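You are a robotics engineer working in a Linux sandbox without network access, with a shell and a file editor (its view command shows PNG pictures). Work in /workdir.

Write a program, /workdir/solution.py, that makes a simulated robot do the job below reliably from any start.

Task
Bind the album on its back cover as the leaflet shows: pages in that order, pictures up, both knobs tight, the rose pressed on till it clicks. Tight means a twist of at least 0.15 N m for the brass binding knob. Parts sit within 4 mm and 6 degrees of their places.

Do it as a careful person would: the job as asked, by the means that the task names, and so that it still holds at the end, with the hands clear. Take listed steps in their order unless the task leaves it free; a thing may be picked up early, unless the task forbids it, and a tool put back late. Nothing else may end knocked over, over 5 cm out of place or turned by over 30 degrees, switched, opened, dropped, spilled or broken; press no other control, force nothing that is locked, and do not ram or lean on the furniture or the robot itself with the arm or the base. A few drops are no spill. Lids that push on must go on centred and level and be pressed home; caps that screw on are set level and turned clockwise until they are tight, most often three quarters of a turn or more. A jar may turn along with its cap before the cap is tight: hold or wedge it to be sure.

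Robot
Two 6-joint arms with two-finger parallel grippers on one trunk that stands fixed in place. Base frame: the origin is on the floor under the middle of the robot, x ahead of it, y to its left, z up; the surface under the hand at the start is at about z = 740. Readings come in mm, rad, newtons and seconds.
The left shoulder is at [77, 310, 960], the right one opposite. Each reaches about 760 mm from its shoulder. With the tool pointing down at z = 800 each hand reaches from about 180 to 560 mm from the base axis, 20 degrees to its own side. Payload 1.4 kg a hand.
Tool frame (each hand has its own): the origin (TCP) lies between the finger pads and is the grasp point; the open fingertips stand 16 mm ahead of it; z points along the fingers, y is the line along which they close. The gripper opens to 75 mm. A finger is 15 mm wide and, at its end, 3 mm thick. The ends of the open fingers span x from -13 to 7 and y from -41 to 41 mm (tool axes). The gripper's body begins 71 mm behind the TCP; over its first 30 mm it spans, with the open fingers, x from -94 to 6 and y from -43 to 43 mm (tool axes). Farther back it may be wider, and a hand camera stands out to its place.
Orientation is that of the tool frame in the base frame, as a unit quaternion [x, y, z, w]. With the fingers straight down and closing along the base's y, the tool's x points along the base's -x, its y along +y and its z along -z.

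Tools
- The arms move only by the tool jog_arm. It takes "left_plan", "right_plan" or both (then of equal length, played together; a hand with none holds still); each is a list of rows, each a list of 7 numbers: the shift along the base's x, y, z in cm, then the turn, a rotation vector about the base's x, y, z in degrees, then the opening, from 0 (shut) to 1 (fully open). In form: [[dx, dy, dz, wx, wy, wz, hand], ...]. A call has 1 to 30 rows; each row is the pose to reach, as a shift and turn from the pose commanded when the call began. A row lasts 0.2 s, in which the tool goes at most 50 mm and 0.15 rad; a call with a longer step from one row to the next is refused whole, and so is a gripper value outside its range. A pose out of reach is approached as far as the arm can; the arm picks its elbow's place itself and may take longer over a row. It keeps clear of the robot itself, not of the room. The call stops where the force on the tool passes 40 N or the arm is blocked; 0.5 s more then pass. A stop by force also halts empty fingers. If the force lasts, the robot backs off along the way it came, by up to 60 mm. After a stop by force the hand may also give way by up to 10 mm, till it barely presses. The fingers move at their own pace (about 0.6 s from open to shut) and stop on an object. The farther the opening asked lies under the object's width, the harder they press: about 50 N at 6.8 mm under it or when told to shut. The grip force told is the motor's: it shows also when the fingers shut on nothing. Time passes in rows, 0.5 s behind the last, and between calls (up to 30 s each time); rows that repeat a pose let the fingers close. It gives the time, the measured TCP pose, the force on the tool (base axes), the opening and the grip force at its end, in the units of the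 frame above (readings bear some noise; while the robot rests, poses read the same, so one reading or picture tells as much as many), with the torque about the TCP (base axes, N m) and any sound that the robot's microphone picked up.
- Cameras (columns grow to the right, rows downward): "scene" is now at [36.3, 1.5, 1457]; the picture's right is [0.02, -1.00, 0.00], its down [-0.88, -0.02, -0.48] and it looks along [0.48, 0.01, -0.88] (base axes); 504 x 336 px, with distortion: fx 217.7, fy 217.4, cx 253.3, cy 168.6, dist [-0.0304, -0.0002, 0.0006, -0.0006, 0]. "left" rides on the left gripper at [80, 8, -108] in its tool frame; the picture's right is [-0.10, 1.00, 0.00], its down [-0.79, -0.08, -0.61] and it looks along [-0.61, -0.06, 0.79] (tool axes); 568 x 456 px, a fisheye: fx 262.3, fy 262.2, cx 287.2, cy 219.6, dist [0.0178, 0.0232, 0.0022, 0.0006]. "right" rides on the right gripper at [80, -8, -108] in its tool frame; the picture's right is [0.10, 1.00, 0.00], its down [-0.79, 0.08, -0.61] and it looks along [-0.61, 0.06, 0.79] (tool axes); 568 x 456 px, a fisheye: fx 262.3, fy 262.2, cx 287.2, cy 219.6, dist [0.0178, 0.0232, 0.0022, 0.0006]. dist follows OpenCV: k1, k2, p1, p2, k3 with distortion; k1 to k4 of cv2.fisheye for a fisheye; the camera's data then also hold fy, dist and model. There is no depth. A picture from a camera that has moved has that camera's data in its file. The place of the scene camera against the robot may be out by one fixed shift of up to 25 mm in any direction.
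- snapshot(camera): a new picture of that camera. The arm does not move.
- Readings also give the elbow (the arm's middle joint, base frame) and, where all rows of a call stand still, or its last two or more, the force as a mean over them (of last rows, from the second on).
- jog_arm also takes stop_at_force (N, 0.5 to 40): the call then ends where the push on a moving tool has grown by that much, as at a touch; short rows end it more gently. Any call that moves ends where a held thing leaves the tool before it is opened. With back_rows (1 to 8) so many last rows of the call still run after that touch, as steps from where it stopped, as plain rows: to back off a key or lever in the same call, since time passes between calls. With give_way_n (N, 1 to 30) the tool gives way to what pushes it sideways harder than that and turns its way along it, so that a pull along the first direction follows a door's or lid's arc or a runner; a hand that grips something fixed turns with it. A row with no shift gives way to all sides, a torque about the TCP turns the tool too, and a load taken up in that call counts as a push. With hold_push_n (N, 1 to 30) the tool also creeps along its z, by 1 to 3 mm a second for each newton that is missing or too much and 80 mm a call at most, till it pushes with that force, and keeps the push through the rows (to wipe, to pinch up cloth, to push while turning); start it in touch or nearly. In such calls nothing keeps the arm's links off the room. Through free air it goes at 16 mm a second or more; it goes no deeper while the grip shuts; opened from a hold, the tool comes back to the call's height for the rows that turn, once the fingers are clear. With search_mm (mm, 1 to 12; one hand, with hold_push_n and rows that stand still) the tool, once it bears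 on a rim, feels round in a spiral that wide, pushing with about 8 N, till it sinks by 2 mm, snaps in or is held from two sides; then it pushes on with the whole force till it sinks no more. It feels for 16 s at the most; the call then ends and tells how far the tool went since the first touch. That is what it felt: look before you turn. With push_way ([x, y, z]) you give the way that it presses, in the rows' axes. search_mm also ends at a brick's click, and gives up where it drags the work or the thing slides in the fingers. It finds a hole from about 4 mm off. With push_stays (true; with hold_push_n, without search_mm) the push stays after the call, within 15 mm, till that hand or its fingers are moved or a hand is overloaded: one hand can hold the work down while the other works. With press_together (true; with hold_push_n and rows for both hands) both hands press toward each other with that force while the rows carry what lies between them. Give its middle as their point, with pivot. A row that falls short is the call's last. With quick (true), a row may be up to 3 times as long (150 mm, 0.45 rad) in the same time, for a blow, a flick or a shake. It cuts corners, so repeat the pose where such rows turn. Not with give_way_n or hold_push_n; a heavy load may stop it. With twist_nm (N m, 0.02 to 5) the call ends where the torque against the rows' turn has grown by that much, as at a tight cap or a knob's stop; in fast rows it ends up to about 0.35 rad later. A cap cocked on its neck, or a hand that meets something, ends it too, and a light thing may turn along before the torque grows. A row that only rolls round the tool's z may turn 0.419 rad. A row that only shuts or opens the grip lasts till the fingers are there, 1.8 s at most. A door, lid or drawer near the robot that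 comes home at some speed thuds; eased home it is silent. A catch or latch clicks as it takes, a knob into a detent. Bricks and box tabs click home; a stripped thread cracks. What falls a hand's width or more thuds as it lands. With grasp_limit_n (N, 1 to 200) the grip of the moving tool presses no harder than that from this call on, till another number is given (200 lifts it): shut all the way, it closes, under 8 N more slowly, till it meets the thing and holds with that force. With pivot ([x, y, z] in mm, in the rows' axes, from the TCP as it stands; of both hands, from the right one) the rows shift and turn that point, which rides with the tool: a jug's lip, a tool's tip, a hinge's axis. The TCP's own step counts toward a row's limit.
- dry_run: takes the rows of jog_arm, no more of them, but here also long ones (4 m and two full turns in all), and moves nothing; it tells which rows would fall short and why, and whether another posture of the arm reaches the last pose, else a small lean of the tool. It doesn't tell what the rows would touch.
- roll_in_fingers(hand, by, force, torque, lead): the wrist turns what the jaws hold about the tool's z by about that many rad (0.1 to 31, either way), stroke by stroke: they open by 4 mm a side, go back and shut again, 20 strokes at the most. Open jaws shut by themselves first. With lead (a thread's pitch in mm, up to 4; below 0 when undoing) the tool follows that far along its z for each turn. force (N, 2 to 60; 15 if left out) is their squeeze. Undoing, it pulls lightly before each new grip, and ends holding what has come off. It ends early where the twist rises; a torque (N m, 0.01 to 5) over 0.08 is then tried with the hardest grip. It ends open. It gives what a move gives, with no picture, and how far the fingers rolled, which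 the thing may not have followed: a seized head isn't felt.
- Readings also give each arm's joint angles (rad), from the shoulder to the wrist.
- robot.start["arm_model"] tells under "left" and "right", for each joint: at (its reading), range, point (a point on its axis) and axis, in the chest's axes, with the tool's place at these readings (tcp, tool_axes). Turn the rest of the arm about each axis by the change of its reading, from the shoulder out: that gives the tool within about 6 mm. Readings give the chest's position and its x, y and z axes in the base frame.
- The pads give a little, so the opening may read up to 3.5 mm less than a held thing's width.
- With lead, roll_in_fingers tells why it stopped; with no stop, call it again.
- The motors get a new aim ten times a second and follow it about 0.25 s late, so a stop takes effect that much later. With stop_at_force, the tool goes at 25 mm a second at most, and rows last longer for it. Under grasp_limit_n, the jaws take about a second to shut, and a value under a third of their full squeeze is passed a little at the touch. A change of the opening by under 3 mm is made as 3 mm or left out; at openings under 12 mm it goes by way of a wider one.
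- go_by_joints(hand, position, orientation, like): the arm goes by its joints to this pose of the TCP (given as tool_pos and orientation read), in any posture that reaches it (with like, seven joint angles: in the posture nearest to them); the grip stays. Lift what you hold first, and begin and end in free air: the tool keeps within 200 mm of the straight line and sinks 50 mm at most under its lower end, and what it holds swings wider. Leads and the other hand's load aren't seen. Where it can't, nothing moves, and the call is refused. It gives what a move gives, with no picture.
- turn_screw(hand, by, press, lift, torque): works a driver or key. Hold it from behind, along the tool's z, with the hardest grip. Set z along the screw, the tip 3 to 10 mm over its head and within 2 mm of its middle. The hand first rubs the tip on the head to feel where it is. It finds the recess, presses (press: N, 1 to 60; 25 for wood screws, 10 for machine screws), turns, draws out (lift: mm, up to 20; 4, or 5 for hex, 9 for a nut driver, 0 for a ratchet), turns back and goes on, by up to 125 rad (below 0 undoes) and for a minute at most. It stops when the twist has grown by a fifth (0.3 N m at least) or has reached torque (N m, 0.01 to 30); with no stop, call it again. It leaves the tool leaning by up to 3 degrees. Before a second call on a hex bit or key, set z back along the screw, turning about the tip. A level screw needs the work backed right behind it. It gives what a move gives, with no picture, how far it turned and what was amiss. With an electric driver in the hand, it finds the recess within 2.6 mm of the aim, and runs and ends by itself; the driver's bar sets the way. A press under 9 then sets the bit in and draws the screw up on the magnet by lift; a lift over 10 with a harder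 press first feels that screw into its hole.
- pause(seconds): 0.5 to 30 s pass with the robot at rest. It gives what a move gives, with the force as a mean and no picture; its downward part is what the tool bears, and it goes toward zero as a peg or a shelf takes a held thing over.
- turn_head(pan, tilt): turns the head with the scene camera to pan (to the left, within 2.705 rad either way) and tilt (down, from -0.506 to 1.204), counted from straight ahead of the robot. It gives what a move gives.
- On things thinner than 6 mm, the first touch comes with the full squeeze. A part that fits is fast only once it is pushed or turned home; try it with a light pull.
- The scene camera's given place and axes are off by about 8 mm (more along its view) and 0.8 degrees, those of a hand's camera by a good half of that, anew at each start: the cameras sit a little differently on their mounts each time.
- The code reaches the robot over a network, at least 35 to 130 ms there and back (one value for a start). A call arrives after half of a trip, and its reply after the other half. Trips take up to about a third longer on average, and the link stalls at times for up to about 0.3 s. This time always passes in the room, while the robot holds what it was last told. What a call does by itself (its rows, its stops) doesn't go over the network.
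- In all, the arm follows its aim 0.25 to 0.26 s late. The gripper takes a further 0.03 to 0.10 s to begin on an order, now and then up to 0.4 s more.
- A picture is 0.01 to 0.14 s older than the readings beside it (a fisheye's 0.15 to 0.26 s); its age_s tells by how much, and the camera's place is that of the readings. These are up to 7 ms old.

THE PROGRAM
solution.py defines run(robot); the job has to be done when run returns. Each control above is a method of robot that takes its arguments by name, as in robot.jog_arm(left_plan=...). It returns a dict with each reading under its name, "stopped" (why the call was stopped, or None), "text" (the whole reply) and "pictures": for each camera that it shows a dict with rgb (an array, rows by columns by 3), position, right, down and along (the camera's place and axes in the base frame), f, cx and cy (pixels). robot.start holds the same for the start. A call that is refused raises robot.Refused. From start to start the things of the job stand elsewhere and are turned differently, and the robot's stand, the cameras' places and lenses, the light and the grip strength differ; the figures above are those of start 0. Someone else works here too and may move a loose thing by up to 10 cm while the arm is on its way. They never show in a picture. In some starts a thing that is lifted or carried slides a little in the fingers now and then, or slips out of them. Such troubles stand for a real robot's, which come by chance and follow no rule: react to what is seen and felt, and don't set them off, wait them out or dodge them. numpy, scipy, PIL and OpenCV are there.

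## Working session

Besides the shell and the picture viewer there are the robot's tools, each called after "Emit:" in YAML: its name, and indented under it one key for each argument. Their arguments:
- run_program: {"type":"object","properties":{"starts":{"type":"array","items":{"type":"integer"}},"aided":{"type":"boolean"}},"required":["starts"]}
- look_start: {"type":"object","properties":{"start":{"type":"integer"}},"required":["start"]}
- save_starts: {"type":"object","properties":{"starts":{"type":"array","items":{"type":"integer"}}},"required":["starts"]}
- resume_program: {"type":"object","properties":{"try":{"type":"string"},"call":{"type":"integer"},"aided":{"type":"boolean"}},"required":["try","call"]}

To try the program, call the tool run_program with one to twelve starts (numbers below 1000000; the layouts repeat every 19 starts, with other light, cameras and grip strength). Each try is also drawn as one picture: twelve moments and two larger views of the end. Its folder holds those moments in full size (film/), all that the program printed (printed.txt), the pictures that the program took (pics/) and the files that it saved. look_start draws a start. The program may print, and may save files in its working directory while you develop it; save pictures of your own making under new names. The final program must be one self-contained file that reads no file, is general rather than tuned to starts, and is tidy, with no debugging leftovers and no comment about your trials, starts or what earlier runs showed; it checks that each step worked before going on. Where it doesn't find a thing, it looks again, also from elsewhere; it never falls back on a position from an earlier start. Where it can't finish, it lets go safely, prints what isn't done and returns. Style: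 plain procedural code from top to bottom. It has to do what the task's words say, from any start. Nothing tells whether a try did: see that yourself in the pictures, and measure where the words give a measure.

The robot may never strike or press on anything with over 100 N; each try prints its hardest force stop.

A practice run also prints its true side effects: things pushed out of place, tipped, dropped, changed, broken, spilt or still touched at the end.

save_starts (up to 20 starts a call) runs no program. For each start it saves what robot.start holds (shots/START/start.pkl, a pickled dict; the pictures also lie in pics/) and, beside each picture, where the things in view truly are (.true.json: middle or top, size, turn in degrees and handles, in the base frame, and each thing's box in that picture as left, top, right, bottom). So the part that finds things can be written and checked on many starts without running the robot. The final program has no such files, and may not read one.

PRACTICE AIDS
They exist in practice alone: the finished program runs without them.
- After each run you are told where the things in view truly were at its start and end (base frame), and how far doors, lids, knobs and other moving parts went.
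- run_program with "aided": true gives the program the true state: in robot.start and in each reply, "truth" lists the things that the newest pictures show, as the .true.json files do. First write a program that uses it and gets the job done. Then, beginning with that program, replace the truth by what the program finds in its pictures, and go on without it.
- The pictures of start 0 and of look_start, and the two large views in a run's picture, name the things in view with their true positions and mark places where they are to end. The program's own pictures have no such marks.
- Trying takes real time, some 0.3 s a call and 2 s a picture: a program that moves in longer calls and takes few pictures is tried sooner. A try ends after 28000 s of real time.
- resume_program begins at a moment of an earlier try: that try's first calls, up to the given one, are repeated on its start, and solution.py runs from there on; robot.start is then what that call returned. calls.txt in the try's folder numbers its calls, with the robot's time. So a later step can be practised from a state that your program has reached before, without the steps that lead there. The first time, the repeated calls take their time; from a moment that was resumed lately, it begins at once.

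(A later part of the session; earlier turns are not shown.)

```bash
cd /workdir; cat src/e_parts.py
```

```text
# ---------------------------------------------------------------- the parts and where they stand

def box_distance(points, half):
    """Level distance from a rectangle about the origin; negative inside."""
    d = np.abs(points[..., :2]) - half
    return length(np.maximum(d, 0)) + np.minimum(d.max(-1), 0)


def off_board(points):
    return box_distance(np.asarray(points)[..., :2] - world["board"], BOARD_HALF)


def is_page(kind):
    return "half" in PARTS[kind]


def holes_of(kind):
    return np.c_[HOLES, [0, 0]] if is_page(kind) else np.zeros((1, 3))


def blocks_of(thing):
    """Rounded upright boxes that enclose a thing: pose, half sizes, corner radius, height."""
    part, T = PARTS[thing["kind"]], thing["pose"]
    if is_page(thing["kind"]):
        plaque = T @ pose([*PLAQUE_AT, 0])
        blocks = [(T, part["half"], 0, part["slab"]), (plaque, PLAQUE_HALF, 0, part["plaque"])]
        return blocks + [(plaque, np.zeros(2), STUD_RADIUS, part["height"])] * (thing["kind"] == "front cover")
    return [(T, np.zeros(2), part["radius"], part["height"])]


def album_blocks():
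    blocks = [(pose([*world["jig"], BOARD_Z]), JIG_HALF, 0, COVER_SLAB)]
    blocks += [(world["album"] @ pose([*hole, 0]), np.zeros(2), COLLAR_RADIUS + 1, POST_TOP) for hole in HOLES]
    return blocks + [block for thing in world["placed"] for block in blocks_of(thing)]


def clearance(points, blocks, margin=0.0):
    """How far each point stays from the nearest block, when the blocks are widened by margin."""
    least = np.full(points.shape[:-1], 100.0)
    for T, half, radius, height in blocks:
        local = apply(inverse(T), points)
        least = np.minimum(least, np.maximum(box_distance(local, half) - radius - margin, local[..., 2] - height))
    return least


def hide_blocks(pic, blocks):
    """The free pixels of a picture that these blocks don't cover."""
    free = pic["free"].astype(np.uint8)
    ways = np.exp(1j * np.linspace(0, 2 * np.pi, 24, endpoint=False))
    ways = np.stack([ways.real, ways.imag], 1)
    for T, half, radius, height in blocks:
        rim = ways / np.abs(ways).max(1, keepdims=True) * half + ways * radius
        pixels = project(pic, apply(T, [[*p, z] for p in rim for z in (0, height)]))
        cv2.fillConvexPoly(free, cv2.convexHull(np.round(pixels).astype(np.int32)), 0)
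    return free > 0


def ground_height(points, thing):
    """The height of whatever the thing could lie on at these points."""
    heights = np.where(off_board(points) < 0, BOARD_Z, TABLE_Z)
    kind, flat = thing["kind"], points.reshape(-1, 3)[:, :2]
    later = list(PARTS)[list(PARTS).index(kind) + 1:] if is_page(kind) else PARTS
    below = [other for other in world["loose"] if is_page(other["kind"]) and other["kind"] in later] + world["placed"]
    blocks = [(world["album"], COVER_HALF, 0, COVER_SLAB)] + [block for other in below for block in blocks_of(other)]
    for T, half, radius, height in blocks + album_blocks()[1:3] * is_page(kind):
        if length(T[:2, 3] - flat[0]) < length(half) + radius + length(np.ptp(flat, axis=0)):
            local = (points[..., :2] - T[:2, 3]) @ T[:2, :2]
            top = np.round(T[2, 3] + height + local @ T[2, :2], 1)
            heights = np.where(box_distance(local, half) < radius, np.maximum(heights, top), heights)
    return heights


def axis_pose(middle, axis, kind, yaw=0.0):
    """The pose of a part with its middle and its axis as given."""
    turn = np.cross(UP, axis)
    turn *= np.arccos(min(axis[2], 1)) / max(length(turn), 1e-9)
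    return nudge(pose(middle, yaw), np.r_[0, 0, 0, turn]) @ pose(-UP * PARTS[kind]["height"] / 2)


def rest_pose(thing, place, yaw=0.0):
    """How a part comes to rest with its middle over place: flat, or leaning on an edge."""
    kind = thing["kind"]
    half, radius = PARTS[kind].get("half", np.zeros(2)), PARTS[kind].get("radius", 0)
    under = plane_points(-half - radius, half + radius + 0.1, 0, 2.0 if is_page(kind) else 0.75).reshape(-1, 3)
    under = under[box_distance(under, half) <= radius]
    spots = apply(pose([0, 0, 0], yaw), under)
    heights = ground_height(spots + [*place, 0], thing)
    if np.ptp(heights) < 1.5:
        return pose([*place, heights.max()], yaw)
    slope = linprog([0, 0, 1], -spots - UP, -heights, bounds=(None, None)).x[:2]
    if length(slope) < 0.01:
        return pose([*place, heights.max()], yaw)
    downhill = np.r_[-slope / length(slope), 0]
    leans = np.radians(np.arange(0, 48, 1.5))
    poses = [axis_pose([*place, 0], UP * np.cos(lean) + downhill * np.sin(lean), kind, yaw) for lean in leans]
    points = np.array([apply(T, under) for T in poses])
    lifts = (ground_height(points, thing) - points[..., 2]).max(1)
    return nudge(poses[lifts.argmin()], UP * lifts.min())


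def middle_of(thing):
    return apply(thing["pose"], UP * PARTS[thing["kind"]]["height"] / 2)


# ---------------------------------------------------------------- finding parts in a view from above

def top_view(pics, low, high):
    """The pictures laid flat and blended, with the board as neutral grey. "sight" is low where the view is slanted."""
    points = plane_points(low, high, BOARD_Z + 8, 1.0)
    on_album = box_distance(points[..., :2] - world["album"][:2, 3], COVER_HALF) < 0
    tops = [thing["pose"][2, 3] + PARTS[thing["kind"]]["slab"] for thing in world["placed"] if is_page(thing["kind"])]
    points[on_album, 2] = max(tops, default=BOARD_Z + COVER_SLAB) + 8
    colour, weights, sight = 0, 1e-12, 0
    for pic in pics:
        pixels = project(pic, points)
        ways = pic["pose"][:3, 3] - points
        free, bare = (sample(np.float32(mask), pixels) > 0.99 for mask in (pic["free"], hide_blocks(pic, album_blocks()[1:])))
        steep = ways[..., 2] / length(ways) * np.where(on_album, free, bare)
        weight = np.where(steep > 0.5, (steep * 200 / length(ways)) ** 8, 0)
        balance = np.exp(-np.array([pic["tint"][0], 0, pic["tint"][1]]))
        colour = colour + sample(pic["colour"], pixels) * balance * weight[..., None]
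        weights, sight = weights + weight, np.maximum(sight, steep)
    colour = (colour / weights[..., None]).astype(np.float32)
    sight = sight * (points[..., 0] > world["board"][0] - BOARD_HALF[0] - 25)
    return dict(points=points, colour=colour, tint=tint_of(blur(colour, 0.8)), sight=sight, seen=sight > 0.5)


def ring_mean(image, inner, outer, sector=None):
    """Around each pixel the mean over a ring, or over one sixth of it."""
    x, y = np.mgrid[-int(outer):int(outer) + 1, -int(outer):int(outer) + 1]
    kernel = (np.hypot(x, y) >= inner) & (np.hypot(x, y) <= outer)
    if sector is not None:
        kernel &= np.arctan2(y, x) % (2 * np.pi) // (np.pi / 3) == sector
    return cv2.filter2D(image.astype(np.float32), -1, (kernel / kernel.sum()).astype(np.float32))


def within(tint, low, high):
    return np.all((tint > low) & (tint < high), -1)


def find_page(view, kind):
    """The best match of a rectangle of the page's colour with the plaque left out: score, place and yaw."""
    part = PARTS[kind]
    like = length(view["tint"] - part["tint"]) < 0.45 * length(np.array(part["tint"]))
    evidence = cv2.blur((np.where(like, 1.0, -1.0) * view["seen"]).astype(np.float32), (3, 3))[::3, ::3]
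    evidence = cv2.copyMakeBorder(evidence, 38, 38, 38, 38, cv2.BORDER_CONSTANT, value=0)
    raster = plane_points([-114, -114], [115, 115], 0, 3.0)
    best = -1, None, None
    for yaw in range(0, 360, 4) if (like & view["seen"]).sum() > 4000 else ():
        local = apply(pose([0, 0, 0], -yaw), raster)
        outside = box_distance(local, part["half"])
        inside = np.minimum(-outside, box_distance(local[..., :2] - PLAQUE_AT, PLAQUE_HALF))
        template = np.tanh(inside / 3) * np.clip((15 - outside) / 6, 0, 1)
        score = cv2.matchTemplate(evidence, (template / np.abs(template).sum()).astype(np.float32), cv2.TM_CCORR)
        i, j = np.unravel_index(score.argmax(), score.shape)
        if score[i, j] > best[0]:
            best = score[i, j], view["points"][3 * i, 3 * j, :2], yaw
    return best


def round_part_scores(view):
    """For each round part a map of how well it fits at each place; above 0.55 counts as found."""
    tint, points = view["tint"], view["points"] * [1, 1, 0] + TABLE_Z * UP
    pages = [blocks_of(thing)[0] for thing in world["loose"] if is_page(thing["kind"])]
    on_pages, on_album = clearance(points, pages) < 2, clearance(points, album_blocks()[:1]) < 0
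    seen = view["seen"] & ~on_pages & ~(on_album & (parts_left("front cover") > 0))
    light = np.log(view["colour"][..., 0] + 10)
    label = box_distance(points[..., :2] - world["board"] - LABEL_AT, LABEL_HALF) < 6
    wood = within(tint, *WOOD)
    brass = within(tint, [0.05, -3.0], [0.8, -0.65]) & seen
    petals = within(tint, [0.05, -0.3], [0.2, 0.08]) | (view["colour"][..., 1] > 235) & within(tint, [-0.1, -0.12], [0.2, 0.2])
    petals &= (np.hypot(*np.gradient(blur(light, 0.8))) > 0.018) & seen & ~label
    ground = within(tint, [-0.15, -0.25], [0.05, 0.12]) | within(tint, [0.17, -3.0], [0.8, -0.15]) | label | on_album | ~seen
    hole = ring_mean(light, 0, 2)
    on_cover = box_distance(points[..., :2] - world["album"][:2, 3], COVER_HALF) < -7
    alone = (on_pages | on_cover) * (0.7 - 2 * ring_mean(wood, 12, 15))
    ring = [np.minimum(ring_mean(wood, 5, 7.5, k), np.maximum((ring_mean(light, 5, 7.5, k) - hole) / 0.5, alone)) for k in range(6)]
    rose = [0.95 * ring_mean(petals, 0, 13)] + [ring_mean(ground, 27, 35, k) for k in range(6)]
    scores = dict(ring=np.min(ring, 0), knob=ring_mean(brass, 0, 11) - 0.7 * ring_mean(brass, 17, 22), rose=np.min(rose, 0))
    possible = (ring_mean(view["seen"], 0, 8) > 0.99) & (clearance(points, album_blocks()[1:3]) > 6) & (off_board(points) < 130)
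    doubt = sum(0.2 * (length((points - place)[..., :2]) < 12) for place in world["mirages"])
    return {kind: score * possible - doubt for kind, score in scores.items()}


def parts_left(kind):
    return PARTS[kind]["count"] - sum(thing["kind"] == kind for thing in world["placed"])


def placed_cover():
    return next((thing for thing in world["placed"] if thing["kind"] == "front cover"), None)


def remove(things, thing):
    things[:] = [other for other in things if other is not thing]


def notice_parts(pics, middle, reach):
    """Bring the list of loose parts up to date with these pictures, around middle."""
    view = top_view(pics, middle - reach, middle + reach)

    def keep(kind, found):
        unseen = []
        for old in [thing for thing in world["loose"] if thing["kind"] == kind]:
            remove(world["loose"], old)
            index = np.round(middle_of(old)[:2] - middle + reach).astype(int)
            patch = view["sight"][max(0, index[0] - 12):max(0, index[0] + 12), max(0, index[1] - 12):max(0, index[1] + 12)]
            in_view = patch.shape == (24, 24) and patch.min() > 0.72 and not is_page(kind)
            if not in_view and all(length(middle_of(old) - middle_of(new)) > 18 for new in found):
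                unseen.append(old)
        world["loose"] += (found + unseen if is_page(kind) else unseen + found)[:parts_left(kind)]

    for kind in filter(is_page, PARTS):
        score, place, yaw = find_page(view, kind) if parts_left(kind) else (0, None, None)
        trace("page", kind, score, level=2)
        keep(kind, [dict(kind=kind, pose=pose([*place, BOARD_Z], yaw))] if score > 0.45 else [])
    for kind, score in round_part_scores(view).items():
        found = []
        while score.max() > 0.55 and len(found) < parts_left(kind):
            peak = view["points"][np.unravel_index(score.argmax(), score.shape)]
            near = length((view["points"] - peak)[..., :2]) < 1.7 * PARTS[kind]["radius"]
            place = view["points"][near & (score > 0.85 * score.max())].mean(0)[:2]
            found.append(dict(kind=kind, pose=rest_pose(dict(kind=kind), place), score=score.max()))
            score[near] = 0
        trace(kind, [round(float(f["score"]), 2) for f in found], "rest", score.max(), level=2)
        keep(kind, found)


# ---------------------------------------------------------------- measuring a pose from outlines

def box_outline(eye, middle, half, low, high, share=0.9):
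    """The outline of an upright box as seen from eye: rows of point, outward direction and tangent."""
    rows = []
    for axis in (0, 1):
        for sign in (-1, 1):
            out, along = sign * np.eye(3)[axis], np.eye(3)[1 - axis]
            z = low if (eye[axis] - middle[axis]) * sign > half[axis] else high
            rows += [[np.r_[middle, z] + out * half[axis] + along * s, out, along]
                     for s in np.linspace(-share, share, int(half[1 - axis] / 3.5)) * half[1 - axis]]
    return np.array(rows)


def round_outline(eye, middle, radius, low, high, count):
    angles = np.linspace(0, 2 * np.pi, count, endpoint=False)
    out = np.stack([np.cos(angles), np.sin(angles), np.zeros(count)], 1)
    points = np.r_[middle, 0] + radius * out
    points[:, 2] = np.where(np.sum(out * (eye - points), 1) > 0, low, high)
    return np.stack([points, out, np.cross(UP, out)], 1)


def post_outline(eye, middle, low):
    side = np.cross(UP, eye - np.r_[middle, 0])
    side /= length(side)
    heights = np.r_[np.arange(COLLAR_Z - 6, low, -3.0), np.linspace(COLLAR_Z + 0.5, POST_TOP - 0.5, 6)]
    radii = np.interp(heights, [COLLAR_Z - 1, COLLAR_Z, POST_TOP], [SHAFT_RADIUS, COLLAR_RADIUS, TIP_RADIUS])
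    rows = [[np.r_[middle, z] + s * side * radius, s * side, UP] for s in (-1, 1) for z, radius in zip(heights, radii)]
    tip = round_outline(eye, middle, TIP_RADIUS, -1, POST_TOP, 16)
    return np.concatenate([rows, tip[tip[:, 0, 2] > 0]])


def outline_of(kind, eye):
    part, origin = PARTS[kind], np.zeros(2)
    if is_page(kind):
        rows = [box_outline(eye, origin, part["half"], 0, part["slab"]),
                box_outline(eye, PLAQUE_AT, PLAQUE_HALF, part["slab"], part["plaque"])]
        rows += [round_outline(eye, hole, part["hole"], part["slab"], part["slab"], 12) for hole in HOLES]
    elif kind == "ring":
        rows = [round_outline(eye, origin, *part["rim"], 40), round_outline(eye, origin, *part["bore"], 20)]
    else:
        rows = [round_outline(eye, origin, *part["rim"], 48)]
    return np.concatenate(rows)


def visible_outline(pic, T, kind):
    """Points, pixels and normals of the outline that a part at T would show. The album counts as a kind too."""
    eye = apply(inverse(T), pic["pose"][:3, 3])
    if kind == "album":
        edge = box_outline(eye, np.zeros(2), COVER_HALF, 0, COVER_SLAB, 0.55)
        bare = hide_blocks(pic, [block for thing in world["placed"] for block in blocks_of(thing)])
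        rows = [edge[sample(bare.astype(np.float32), project(pic, apply(T, edge[None, :, 0])))[0] > 0.99]]
        top = max([thing["pose"][2, 3] + 8 - BOARD_Z for thing in world["placed"]] + [COVER_SLAB + 8])
        rows = np.concatenate(rows + [post_outline(eye, hole, top) for hole in HOLES[2 - parts_left("knob"):]])
    else:
        rows = outline_of(kind, eye)
    points = apply(T, rows[:, 0])
    pixels, normals = outline_pixels(pic, points, rows[:, 1] @ T[:3, :3].T, rows[:, 2] @ T[:3, :3].T)
    seen = sample(pic["free"].astype(np.float32), pixels[None])[0] > 0.99
    return points[seen], pixels[seen], normals[seen]


def outline_contrast(pics, T, kind):
    steps = [0.0] * 10
    for pic in pics:
        _, pixels, normals = visible_outline(pic, T, kind)
        if len(pixels):
            inner, outer = sample(pic["edges"], np.array([pixels - 1.2 * normals, pixels + 1.2 * normals]))
            steps += list(np.minimum(length(outer - inner), 2.5))
    return np.mean(steps)


def fit_pose(pics, T, kind, doubt, reaches):
    """Move a pose onto the edges in the pictures. doubt is how far it may be off, in mm and degrees.

    Returns the pose and the share of its outline that lies on an edge.
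    """
    first, prior = T, np.diag(np.r_[doubt[:3], np.radians(doubt[3:])] ** -2.0)
    for reach in reaches:
        rows = [np.zeros((0, 8))]
        for pic in pics:
            points, pixels, normals = visible_outline(pic, T, kind)
            if len(points):
                offsets, heights = find_edges(pic["edges"], pixels, normals, reach)
                slope = np.stack([np.sum((project(pic, points + d) - pixels) * normals, 1) for d in np.eye(3) / 100], 1) * 100
                rows.append(np.c_[slope, np.cross(points - T[:3, 3], slope), offsets, heights])
        rows = np.vstack(rows)
        if len(rows) < 12:
            return first, 0.0
        weights = np.clip((rows[:, 7] - 0.25) / 0.6, 0, 1)
        T = nudge(T, robust_step(rows[:, :6], rows[:, 6], weights, prior, gap(T, first), max(0.7, reach / 4)))
    return T, np.mean((np.abs(rows[:, 6]) < 1.1) & (rows[:, 7] > 0.3))


def fit_near(pics, T, kind, doubt):
    """Like fit_pose, searching close by and, where that fits clearly better, farther off."""
    close, far = (fit_pose(pics, T, kind, doubt, reaches) for reaches in ((5, 3, 2, 2), (14, 8, 5, 3, 2, 2)))
    return far if far[1] > close[1] + 0.1 else close


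def facing(pic, middle, half):
    """The line of sight to middle, two directions across it, and the pixels of a raster that lies in them."""
    way = middle - pic["pose"][:3, 3]
    way /= length(way)
    across = np.linalg.svd(way[None])[2][1:]
    return way, across, project(pic, middle + plane_points([-half] * 2, [half + 0.1] * 2, 0, 0.5)[..., :2] @ across)


def roughness(pic, middle):
    """Petals are shaded all over; the plaque, which has their colour, is smooth."""
    light = blur(np.log(sample(pic["grey"], facing(pic, middle, 11)[2]) + 10), 1.5)
    return np.percentile(np.abs(light - blur(light, 5)), 30)


def rose_match(pic, middle, axes):
    """How well a rose with each of these axes fits the picture, as maps across the line of sight through middle."""
    way, across, pixels = facing(pic, middle, 48)
    colour, free = sample(blur(pic["colour"], 0.8), pixels), sample(pic["free"].astype(np.float32), pixels)
    tint = tint_of(colour) - pic["tint"]
    unfaded = np.clip((262 - colour.max(-1, keepdims=True)) / 35, 0, 1)
    petal = np.clip(1 - length((tint - unfaded * PETAL_TINT) / PETAL_SPREAD), -1, 1)
    yellow = np.clip((blur(tint[..., 1], 12) - blur(tint[..., 1], 3)) / 0.06, -1, 1)
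    green = within(tint, [-3, -3], [-0.05, -0.25]) - 0.15
    raster = plane_points([-28, -28], [28.1, 28.1], 0, 0.5)[..., :2]

    def patch(axis, z, radius, half_height):
        shape = across @ (radius ** 2 * np.eye(3) + (half_height ** 2 - radius ** 2) * np.outer(axis, axis)) @ across.T
        spots = raster - across @ axis * (z - PARTS["rose"]["height"] / 2)
        return np.clip(0.5 + (1 - np.sqrt(np.sum(spots @ np.linalg.inv(shape) * spots, -1))) * radius / 2.5, 0, 1)

    maps = []
    for axis in axes:
        blossom = patch(axis, *BLOSSOM)
        heart = patch(axis, *ROSE_HEART) * np.clip((-way @ axis - 0.3) / 0.3, 0, 1)
        inside, around = blossom - heart, patch(axis, *np.add(BLOSSOM, [0, 7, 7])) - blossom
        layers = ((petal, inside / inside.sum() - around / around.sum()), (yellow, heart / 1000),
                  (green, patch(axis, *ROSE_BASE) * (1 - blossom) / 750))
        maps.append(sum(cv2.matchTemplate(np.float32(image * free), np.float32(shape), cv2.TM_CCORR) for image, shape in layers))
    return across, maps


def measure_rose(pics, thing, reach):
    """The rose's pose and how well it fits. Several pictures also tell whether it stands or lies on its side."""
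    middle, axes = middle_of(thing), [thing["pose"][:3, 2]]
    if len(pics) > 1:
        axes = [UP] + [np.array([np.cos(a), np.sin(a), 1]) / np.sqrt(2) for a in np.radians(np.arange(0, 360, 10))]
    places = plane_points(middle - reach, middle + reach + 0.1, 0, 0.5)
    matches = [rose_match(pic, middle, axes) for pic in pics]
    best = 0, middle, axes[0]
    for k, axis in enumerate(axes if pics else []):
        heights = middle[2:] if len(pics) == 1 else np.unique(ground_height(places, thing).round()) + (10 if k == 0 else 12)
        for z in heights:
            spots = places + z * UP
            score = np.mean([sample(maps[k], (40 + 2 * (spots - middle) @ across.T)[..., ::-1]) for across, maps in matches], 0)
            if score.max() > best[0]:
                best = score.max(), spots[score > score.max() - 0.01].mean(0), axis
    return axis_pose(best[1], best[2], "rose"), best[0]


def measure_loose(pics, thing, reach, enough=0.55):
    """Measure a part that lies within reach of where it is thought to be. Returns whether it is there."""
    kind, T = thing["kind"], thing["pose"]
    if is_page(kind):
        starts = T, rest_pose(thing, middle_of(thing)[:2], yaw_of(T))
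        T, share = max((fit_pose(pics, T, kind, [5] * 6, (2 * reach, reach, 3, 2, 2)) for T in starts), key=lambda fit: fit[1])
    elif kind == "rose":
        T, share = measure_rose(pics, thing, reach)
        share *= len(pics) < 2 or np.mean([roughness(pic, apply(T, BLOSSOM[0] * UP)) for pic in pics]) > 0.015
    else:
        shifts = plane_points([-reach] * 2, [reach + 0.1] * 2, 0, 1.0).reshape(-1, 3)
        poses = [nudge(T, s) if thing.get("on_post") else rest_pose(thing, (middle_of(thing) + s)[:2]) for s in shifts]
        T = max(poses, key=lambda T: outline_contrast(pics, T, kind))
        T, share = fit_pose(pics, T, kind, FLAT_DOUBT if tilt_of(T) < 1 else [1, 1, 1, 3, 3, 0.02], (2, 2, 2))
    trace("measured", kind, T[:3, 3], yaw_of(T), tilt_of(T), share, level=2)
    if share > enough:
        thing["pose"] = T
    return share > enough


def measure_album(pics):
    T, share = fit_near(pics, world["album"], "album", [1.2, 1.2, 0.02, 0.02, 0.02, 0.7])
    trace("album", T[:2, 3] - world["jig"], yaw_of(T), share, level=2)
    if share > 0.5:
        world["album"] = T


def is_at(pics, kind, goal):
    """Whether the pictures show a part of this kind at the pose goal."""
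    T, share = fit_near(pics, goal, kind, [2] * 6 if is_page(kind) else FLAT_DOUBT)
    trace("is at", kind, gap(T, goal) * D6, share)
    miss = apply(T, holes_of(kind)) - apply(goal, holes_of(kind))
    return share > 0.55 and length(miss).max() < (4 if is_page(kind) else 6) and tilt_of(T) < 3
```

```bash
cd /workdir; cat src/f_plan.py src/z_main.py src/dev.py
```

```text
# ---------------------------------------------------------------- choosing a grip

def make_grips(kind):
    """Tool poses in the part's frame, by turn about its axis and by style (pitch and height)."""
    part = PARTS[kind]
    spot = np.r_[PLAQUE_AT if is_page(kind) else [0, 0], part["grip_z"]]
    styles = []
    for pitch, lift in GRIP_STYLES:
        touch = np.clip(0.4 + pitch / 10, -2.6, 4.0)
        rise = ((6.9 if pitch > 0 else -6.1) - touch) * np.sin(np.radians(pitch))
        styles.append(hand_pose(UP * (rise + lift), 0, pitch) @ pose([-touch, 0, -16]))
    return np.array([pose(spot, turn) @ styles for turn in range(0, 360, 90 if is_page(kind) else 15)])


def grip_width(kind, grip):
    if is_page(kind):
        return 2 * np.abs(grip[..., :2, 1]) @ PLAQUE_HALF
    return np.full(grip.shape[:-2], 2 * PARTS[kind]["radius"])


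def open_width(kind, grip):
    return np.minimum(grip_width(kind, grip) + PARTS[kind]["room"], OPENING)


def beyond_leaflet(points):
    """How far points lie behind the nearest place where the leaflet can stand: leaning back from the board's rear edge."""
    return points[..., 0] - world["board"][0] - BOARD_HALF[0] - LEAFLET_SLOPE * (points[..., 2] - TABLE_Z)


def pose_costs(arm, tools, openings, blocks):
    """How awkward each tool pose is, for the joints and for the things around; infinite where it is impossible."""
    typical = np.r_[arm["signs"][0] * np.radians(bearing_to(arm, tools[0, :3, 3])), 0.75, 1.0, 1.0, np.pi / 2, 0]
    T = kinematics(arm, typical)[0]
    commands = nudge(T, -reading_error(arm, typical)) @ inverse(T) @ tools
    raised = commands.copy()
    raised[:, 2, 3] += np.maximum(TRAVEL_Z - tools[:, 2, 3], 0)
    q = np.array([solve_joints(arm, commands), solve_joints(arm, raised)])
    to_limit = np.minimum(q - arm["limits"][:, 0], arm["limits"][:, 1] - q).min((0, 2))
    elbow = q[..., 2].min(0)
    costs = np.full(len(tools), np.inf)
    able = (to_limit > 0.08) & (elbow > 0.55)
    tools, to_limit, elbow = tools[able], to_limit[able], elbow[able]
    fingers = FINGER_POINTS + np.sign(FINGER_POINTS) * [0, 0.5, 0] * openings[able, None, None]
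    fingers, bulk, sight = (points @ tools[:, :3, :3].transpose(0, 2, 1) + tools[:, None, :3, 3]
                            for points in (fingers, BULK_POINTS, SIGHT_POINTS))
    hand = np.concatenate([fingers, bulk], 1)
    room = clearance(fingers, blocks).min(1, initial=99)
    over_ground = (hand[..., 2] - np.where(off_board(hand) < 2, BOARD_Z, TABLE_Z)).min(1, initial=99)
    fine = (room > 1) & (over_ground > 0.8) & (clearance(bulk, blocks, 15).min(1, initial=99) > 6)
    fine &= (bulk[..., 2].min(1, initial=999) > BOARD_Z + 15) & (hand[..., 0].min(1, initial=999) > NEAREST_X)
    pitch = np.degrees(np.arcsin(-tools[:, 2, 0]))
    cost = ((pitch - 5) / 22) ** 2 + (pitch < 0) + 25 * tools[:, 2, 1] ** 2
    cost += 8 * np.maximum(1 - elbow, 0) ** 2 + 10 * np.maximum(0.4 - to_limit, 0) ** 2 + np.maximum(9 - room, 0) ** 2 / 12
    cost += np.maximum(12 - clearance(sight, blocks).min(1, initial=99), 0) / 4
    cost += np.maximum(beyond_leaflet(hand).max(1, initial=-99) + 10, 0) / 8
    cost += np.maximum(NEAREST_X + 40 - hand[..., 0].min(1, initial=999), 0) / 25
    cost += np.maximum(hand[..., 1].max(1, initial=0) - world["board"][1] - BOARD_HALF[1] - 70, 0) / 8
    costs[able] = np.where(fine, cost, np.inf)
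    return costs


def grip_costs(kind, T, blocks):
    """The cost of each grip on a part at T, by hand, turn and style."""
    grips = PARTS[kind]["grips"]
    near = [b for b in blocks if length(b[0][:2, 3] - T[:2, 3]) < length(b[1]) + b[2] + 200]
    tools, openings = (T @ grips).reshape(-1, 4, 4), open_width(kind, grips).ravel()
    costs = np.array([pose_costs(arm, tools, openings, near) for arm in arms.values()]).reshape(2, *grips.shape[:2])
    return costs + 0.03 * grip_width(kind, grips) * is_page(kind) + 0.7 * GRIP_STYLES[:, 1]


def best_pair(kind, takes, gives, goal):
    """The grip that best serves both to take a part and to set it at goal. A round part may arrive turned."""
    total = takes + (gives if is_page(kind) else gives.min(1, keepdims=True))
    hand, turn, style = key = np.unravel_index(total.argmin(), total.shape)
    if not is_page(kind):
        goal = goal @ pose([0, 0, 0], 15.0 * (gives[hand, :, style].argmin() - turn))
    return dict(cost=total[key], key=key, arm=list(arms.values())[hand], grip=PARTS[kind]["grips"][turn, style], goal=goal)


def free_spots(thing, blocks):
    """Poses on the bare board where a part can be set down."""
    kind = thing["kind"]
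    places = plane_points(world["board"] - BOARD_HALF + 30, world["board"] + BOARD_HALF, BOARD_Z, 12).reshape(-1, 3)
    handy = (world["jig"] - [80, 0] + thing["pose"][:2, 3]) / 2
    places = places[np.argsort(length(places[:, :2] - handy))]
    if is_page(kind):
        half = PARTS[kind]["half"]
        cover, margin, yaws = plane_points(-half, half + 1, 0, half / [4, 6]).reshape(-1, 3), 8, range(0, 360, 15)
    else:
        cover, margin, yaws = np.zeros((1, 3)), PARTS[kind]["radius"] + 25, [0]
    places = places[clearance(places, blocks) > margin + np.abs(cover).max(0)[0]]
    spots = []
    for yaw in yaws:
        points = places[:, None] + apply(pose([0, 0, 0], yaw), cover)
        free = places[(clearance(points, blocks).min(1) > margin) & (off_board(points).max(1) < 5 - margin)]
        for _ in range(6 if is_page(kind) else 40):
            if len(free):
                spots.append(pose(free[0], yaw))
                free = free[length(free - free[0]) > 35]
    return spots


def grip_frame(thing):
    """The frame that grips are laid out in. A leaning round part is gripped as if it stood straighter."""
    T, part = thing["pose"], PARTS[thing["kind"]]
    if is_page(thing["kind"]) or tilt_of(T) < 5:
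        return T
    back = np.cross(T[:3, 2], UP)
    back *= np.radians(min(tilt_of(T), part["rights_from"])) / length(back)
    return nudge(T @ pose(UP * part["height"] / 2), np.r_[0, 0, 0, back]) @ pose(-UP * part["height"] / 2)


def blocks_around(thing):
    return album_blocks() + [block for other in world["loose"] if other is not thing for block in blocks_of(other)]


def plan_move(thing, target, liked=None):
    """How to take a part and where to bring it: to its target, or first to a spot where it can be gripped anew."""
    kind, T, blocks = thing["kind"], grip_frame(thing), blocks_around(thing)
    takes = grip_costs(kind, T, blocks)
    takes[:, np.abs((T @ PARTS[kind]["grips"])[:, 0, :3, 1] @ thing["pose"][:3, 2]) > 0.1] = np.inf
    if liked is not None:
        takes[liked] -= 1.5
    for hand, turn, _ in thing.get("failed", ()):
        takes[hand, turn] += 5
    gives = grip_costs(kind, nudge(target, 5 * UP), album_blocks())
    if kind == "knob":
        gives = np.max([np.roll(gives, steps, 1) for steps in range(FIRST_TURN // 15 + 1)], 0)
    best = dict(best_pair(kind, takes, gives, target), relay=False)
    if T is not thing["pose"]:
        best["cost"] = np.inf
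    if best["cost"] > takes.min() + RELAY_COST + 3:
        for spot in free_spots(thing, blocks):
            there = grip_costs(kind, spot, blocks)
            plan = dict(best_pair(kind, takes, there, spot), relay=True)
            onward = best_pair(kind, there, gives, target)["cost"]
            plan["cost"] += RELAY_COST + min(onward, 40 + length(spot[:2, 3] - target[:2, 3]) / 10)
            best = min(best, plan, key=lambda option: option["cost"])
    return best if np.isfinite(best["cost"]) else None


def plan_aside(thing):
    """The best free spot to set a part down with the grip that holds it."""
    kind, blocks = thing["kind"], blocks_around(thing)
    takes = np.full((2, *PARTS[kind]["grips"].shape[:2]), np.inf)
    takes[thing["plan"]["key"]] = 0
    plans = [best_pair(kind, takes, grip_costs(kind, spot, blocks), spot) for spot in free_spots(thing, blocks)]
    return min(plans, key=lambda plan: plan["cost"])


def plan_strokes(thing):
    """The hand and the grip that can turn a placed knob farthest in one stroke, and the turns that the stroke runs between."""
    others = album_blocks()[:3] + [block for other in world["placed"] if other is not thing for block in blocks_of(other)]
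    costs = grip_costs("knob", thing["pose"], others)
    best = -np.inf, None
    for hand, style, turn in np.argwhere(np.isfinite(costs).transpose(0, 2, 1) & (GRIP_STYLES[:, 1:] == 0)):
        worst = np.maximum.accumulate(np.roll(costs[hand, :, style], -turn))
        merit = np.sqrt(np.arange(len(worst))) * 4 - worst
        if merit.max() > best[0] and merit.argmax() > 1:
            arm, grip = list(arms.values())[hand], PARTS["knob"]["grips"][0, style]
            best = merit.max(), (arm, grip, 15.0 * (turn + merit.argmax()), 15.0 * turn)
    require(best[1], "no hand can turn the knob")
    return best[1]


def look_around(robot, place):
    """Pictures of a place from up to three sides."""
    pics = []
    eyes = np.array([[0, 90], [0, -90], [90, 0], [-90, 0], [-90, 70], [-90, -70], [-170, 0], [-150, 90], [-150, -90]])
    turns = np.array([hand_pose([0, 0, 0], yaw, pitch) for yaw in range(-180, 180, 15) for pitch in (0, 15, 30)])
    for eye in np.c_[eyes + place[:2], np.full(len(eyes), BOARD_Z + 205)]:
        options = []
        for arm in arms.values():
            tools = turns.copy()
            tools[:, :3, 3] = eye - tools[:, :3, :3] @ arm["mount"][:3, 3]
            sight = (place - eye) / length(place - eye) @ (tools[:, :3, :3] @ arm["mount"][:3, :3])
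            costs = pose_costs(arm, tools, np.zeros(len(tools)), []) + 2 * arm["parked"]
            costs[(sight[:, 2] < 0.74) | (sight[:, 1] > -0.12) | (sight[:, 1] < -0.6)] = np.inf
            options.append((costs.min(), arm, tools[costs.argmin()]))
        cost, arm, tool = min(options, key=lambda option: option[0])
        if cost < 12 and travel(robot, arm, tool, 0):
            pics.append(look(robot, arm))
        if len(pics) == 3:
            break
    return pics


# ---------------------------------------------------------------- the job

def steps():
    """The leaflet's steps: each part, and its place on the back cover."""
    z = COVER_SLAB
    for page in ("red page", "teal page", "yellow page"):
        yield page, [0, 0, z]
        z += PARTS[page]["slab"]
        for hole in HOLES:
            yield "ring", [*hole, z]
        z += PARTS["ring"]["height"]
    yield "front cover", [0, 0, z]
    for hole in HOLES:
        yield "knob", [*hole, z + PARTS["front cover"]["slab"]]
    yield "rose", [*PLAQUE_AT, z + PARTS["front cover"]["plaque"]]


def goal_of(kind, place):
    """A step's pose. The rose goes by the front cover, which has some play on the posts."""
    T = world["album"] @ pose(place)
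    if kind == "rose":
        T[:2, 3] = apply(placed_cover()["pose"], [*PLAQUE_AT, PARTS["front cover"]["plaque"]])[:2]
    return T


def check_album(robot):
    """Measure the album anew, and its front cover once that is on."""
    pics = look_around(robot, world["album"][:3, 3] + 25 * UP)
    measure_album(pics)
    if cover := placed_cover():
        T, share = fit_near(pics, cover["pose"], "front cover", [2, 2, 0.5, 0.2, 0.2, 2])
        trace("cover", gap(T, cover["pose"]) * D6, share)
        if share > 0.55:
            cover["pose"] = T


def free_hands(robot):
    """After a setback: set aside what a hand still holds, open the fingers and draw them up."""
    for arm in arms.values():
        thing = arm["load"]
        if thing and (thing["kind"] == "rose" and world["clicked"] or has_taken(robot, arm)):
            world["lost"], arm["load"] = (thing["kind"], middle_of(thing)), None
        if arm["load"]:
            put_down(robot, arm, plan_aside(arm["load"])["goal"])
        elif true_tool(arm)[2, 3] < TRAVEL_Z:
            set_fingers(robot, arm, max(arm["opening"], arm["width"] + 12))
            slide(robot, arm, 45 * UP)


def find_in_place(pics, kind, goal):
    """List the missing part if the pictures show it in its place, or caught on its way there. Returns whether they do."""
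    if kind == "rose":
        rose = dict(kind=kind, pose=goal, fast=True)
        found = measure_loose(pics, rose, 14)
        if found:
            world["placed" if world["clicked"] and length(gap(rose["pose"], goal)[:2]) < 4 else "loose"].append(rose)
        return found
    heights = [goal[2, 3] + THREAD_START * (kind == "knob")] + [BOARD_Z + z for z, _, _ in PARTS[kind]["ledges"][1:]]
    for z in heights:
        thing = dict(kind=kind, pose=nudge(goal, UP * (z - goal[2, 3])), turn=0.0, near_seat=False, idle=[])
        if is_at(pics, kind, thing["pose"]):
            thing.update(fast=kind != "knob", on_post=True)
            world["placed" if z == heights[0] else "loose"].append(thing)
            return True
    return False


def find_lost(robot, goal):
    """Look for the part that is missing: in its place, on a post, or around where it was last."""
    kind, place = world["lost"]
    pics = look_around(robot, np.r_[place[:2], min(place[2], goal[2, 3])])
    del world["lost"]
    if not pics or length(place[:2] - goal[:2, 3]) < 80 and find_in_place(pics, kind, goal):
        return
    notice_parts(pics, place[:2], np.array([200, 200]))
    for thing in world["loose"]:
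        if thing["kind"] == kind != "rose" and length(middle_of(thing)[:2] - place[:2]) < 120:
            measure_loose(pics, thing, 6)


def survey_all(robot):
    world["mirages"].clear()
    pics = [pic for arm in arms.values() for pic in survey(robot, arm)]
    notice_parts(pics + look_around(robot, world["album"][:3, 3]), world["board"], np.array([280, 560]))


def bring(robot, kind, goal):
    """Take the handiest part of a kind, one that lies on something first, and bring it a move nearer to its place."""
    things = [thing for thing in world["loose"] if thing["kind"] == kind]
    if not things:
        survey_all(robot)
        things = [thing for thing in world["loose"] if thing["kind"] == kind]
    require(things, f"no {kind} is to be seen")
    if kind == "rose" and not measure_loose(look_around(robot, middle_of(things[0])), things[0], 12):
        give_up_on(things[0])
    options = [(plan, thing) for thing in things if (plan := plan_move(thing, goal))]
    if not options:
        world["loose"] = [thing for thing in world["loose"] if thing["kind"] != kind]
        raise Setback(f"no hand can take the {kind}")
    plan, thing = min(options, key=lambda option: option[0]["cost"] - 100 * (middle_of(option[1])[2] > BOARD_Z + 6.5 and kind == "ring"))
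    trace("STEP", kind, plan["arm"]["hand"], GRIP_STYLES[plan["key"][2]], plan["cost"], plan["relay"], thing["pose"][:3, 3])
    plan = go_over(robot, thing, plan, goal)
    take(robot, thing, plan)
    if plan["relay"]:
        put_down(robot, plan["arm"], plan["goal"])
    else:
        set_on_album(robot, plan["arm"], plan["goal"])


def do_step(robot, index, kind, place):
    """Work at one step till its part is on and fast. Returns whether it is."""
    unsure = kind == "rose"
    for _ in range(14):
        try:
            if unsure:
                free_hands(robot)
                check_album(robot)
                unsure = False
            if "lost" in world:
                find_lost(robot, goal_of(kind, place))
            if len(world["placed"]) == index:
                bring(robot, kind, goal_of(kind, place))
            if len(world["placed"]) > index:
                if not world["placed"][index]["fast"]:
                    screw_home(robot, world["placed"][index])
                return True
        except (*TROUBLES, robot.Refused) as trouble:
            print(f"Step {index + 1}: {trouble}.")
            trace("SETBACK", trouble if isinstance(trouble, Setback) else __import__("traceback").format_exc(), level=1 if isinstance(trouble, Setback) else 0)
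            unsure = True
    return False


def get_ready(robot):
    """Find the board, calibrate both arms on it and list the parts."""
    for arm in arms.values():
        park(robot, arm)
    require("board" in world or find_back_cover(robot), "the back cover isn't to be seen")
    pics = []
    for arm in arms.values():
        views = calibrate(robot, arm) or calibrate(robot, arm)
        require(views, f"the {arm['hand']} camera can't be located on the board")
        world.setdefault("album", pose([*world["jig"], BOARD_Z]))
        pics += views + survey(robot, arm)
    measure_album([pic for pic in pics if pic["located"]])
    notice_parts(pics, world["board"], np.array([280, 560]))
    trace([t["kind"] for t in world["loose"]])


def bind_album(robot):
    """Returns the kinds of the parts that aren't on and fast."""
    todo = list(steps())
    for index, (kind, place) in enumerate(todo):
        if kind == "rose":
            for again in (index - 2, index - 1):
                world["placed"][again].update(fast=False, near_seat=True)
                if not do_step(robot, again, *todo[again]):
                    return ["knob", "rose"]
        if not do_step(robot, index, kind, place):
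            return [kind for kind, _ in todo[index:]]
    return []


def run(robot):
    for kind in PARTS:
        PARTS[kind]["grips"] = make_grips(kind)
    missing = [kind for kind, _ in steps()]
    for hand in SIDE:
        set_up_arm(robot.start, hand)
    for _ in range(2):
        try:
            get_ready(robot)
        except (*TROUBLES, robot.Refused) as trouble:
            print(f"Getting ready: {trouble}.")
        else:
            missing = bind_album(robot)
            break
    for _ in range(3):
        try:
            if missing:
                free_hands(robot)
            for arm in arms.values():
                park(robot, arm)
            break
        except (*TROUBLES, robot.Refused) as trouble:
            print(f"Clearing the hands: {trouble}.")
    print("Not done: " + ", ".join(missing) + "." if missing else "The album is bound, both knobs are tight and the rose has clicked.")
# ---- development only
import pickle, time
np.set_printoptions(precision=2, suppress=True, linewidth=220)
LOG = []
LAST = {}
VERBOSE = 0
TRACE = []
def trace(*a, level=1):
    a = ['[%d %.0fs]' % (len(LOG), LAST.get('t', 0)), *[round(float(x), 2) if isinstance(x, (float, np.floating)) else x for x in a]]
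    TRACE.append(' '.join(map(str, a)))
    if level <= VERBOSE: print(*a, flush=True)
class Logged:
    def __init__(self, robot):
        self.r = robot; self.start = robot.start; self.Refused = robot.Refused; LAST.update(robot.start)
    def __getattr__(self, name):
        def call(**k):
            try: r = getattr(self.r, name)(**k)
            except self.r.Refused as e:
                LOG.append((name, k, 'refused ' + str(e))); trace('REFUSED', name, e); raise
            LOG.append((name, k, r)); LAST.update(r)
            if r.get('stopped'): trace('STOPPED', r['stopped'][:90], level=0 if 'left the' in r['stopped'] else 1)
            for ln in r['text'].split('\n'):
                if name != 'dry_run' and any(w in ln for w in ('out of reach', 'sound', 'heard', 'micro')): trace('TEXT', ln[:200])
            return r
        return call
def truth(name):
    return [t for t in LAST.get('truth', []) if name in t['name']]
_run = run
def run(robot):
    t0 = time.process_time()
    try: _run(Logged(robot))
    finally:
        trace('cpu', time.process_time() - t0)
        if not getattr(robot, 'is_replay', False) is True: 
            pickle.dump((robot.start, LOG), open('log.pkl', 'wb')); open('trace.txt', 'w').write('\n'.join(TRACE) + '\n')
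def resume(robot, name):
    a, w = pickle.load(open(f'/workdir/dev/state_{name}.pkl', 'rb')); arms.update(a); world.update(w)
    for kind in PARTS: PARTS[kind]["grips"] = make_grips(kind)
    note_readings(robot.start)
D6 = np.array([1, 1, 1, 57.3, 57.3, 57.3])
def tk(name, near):
    ts = truth(name)
    if not ts: return None
    t = min(ts, key=lambda t: length(np.array(t['centre']) - near))
    return np.array(t['centre']), t['yaw'], t['tilt']
```

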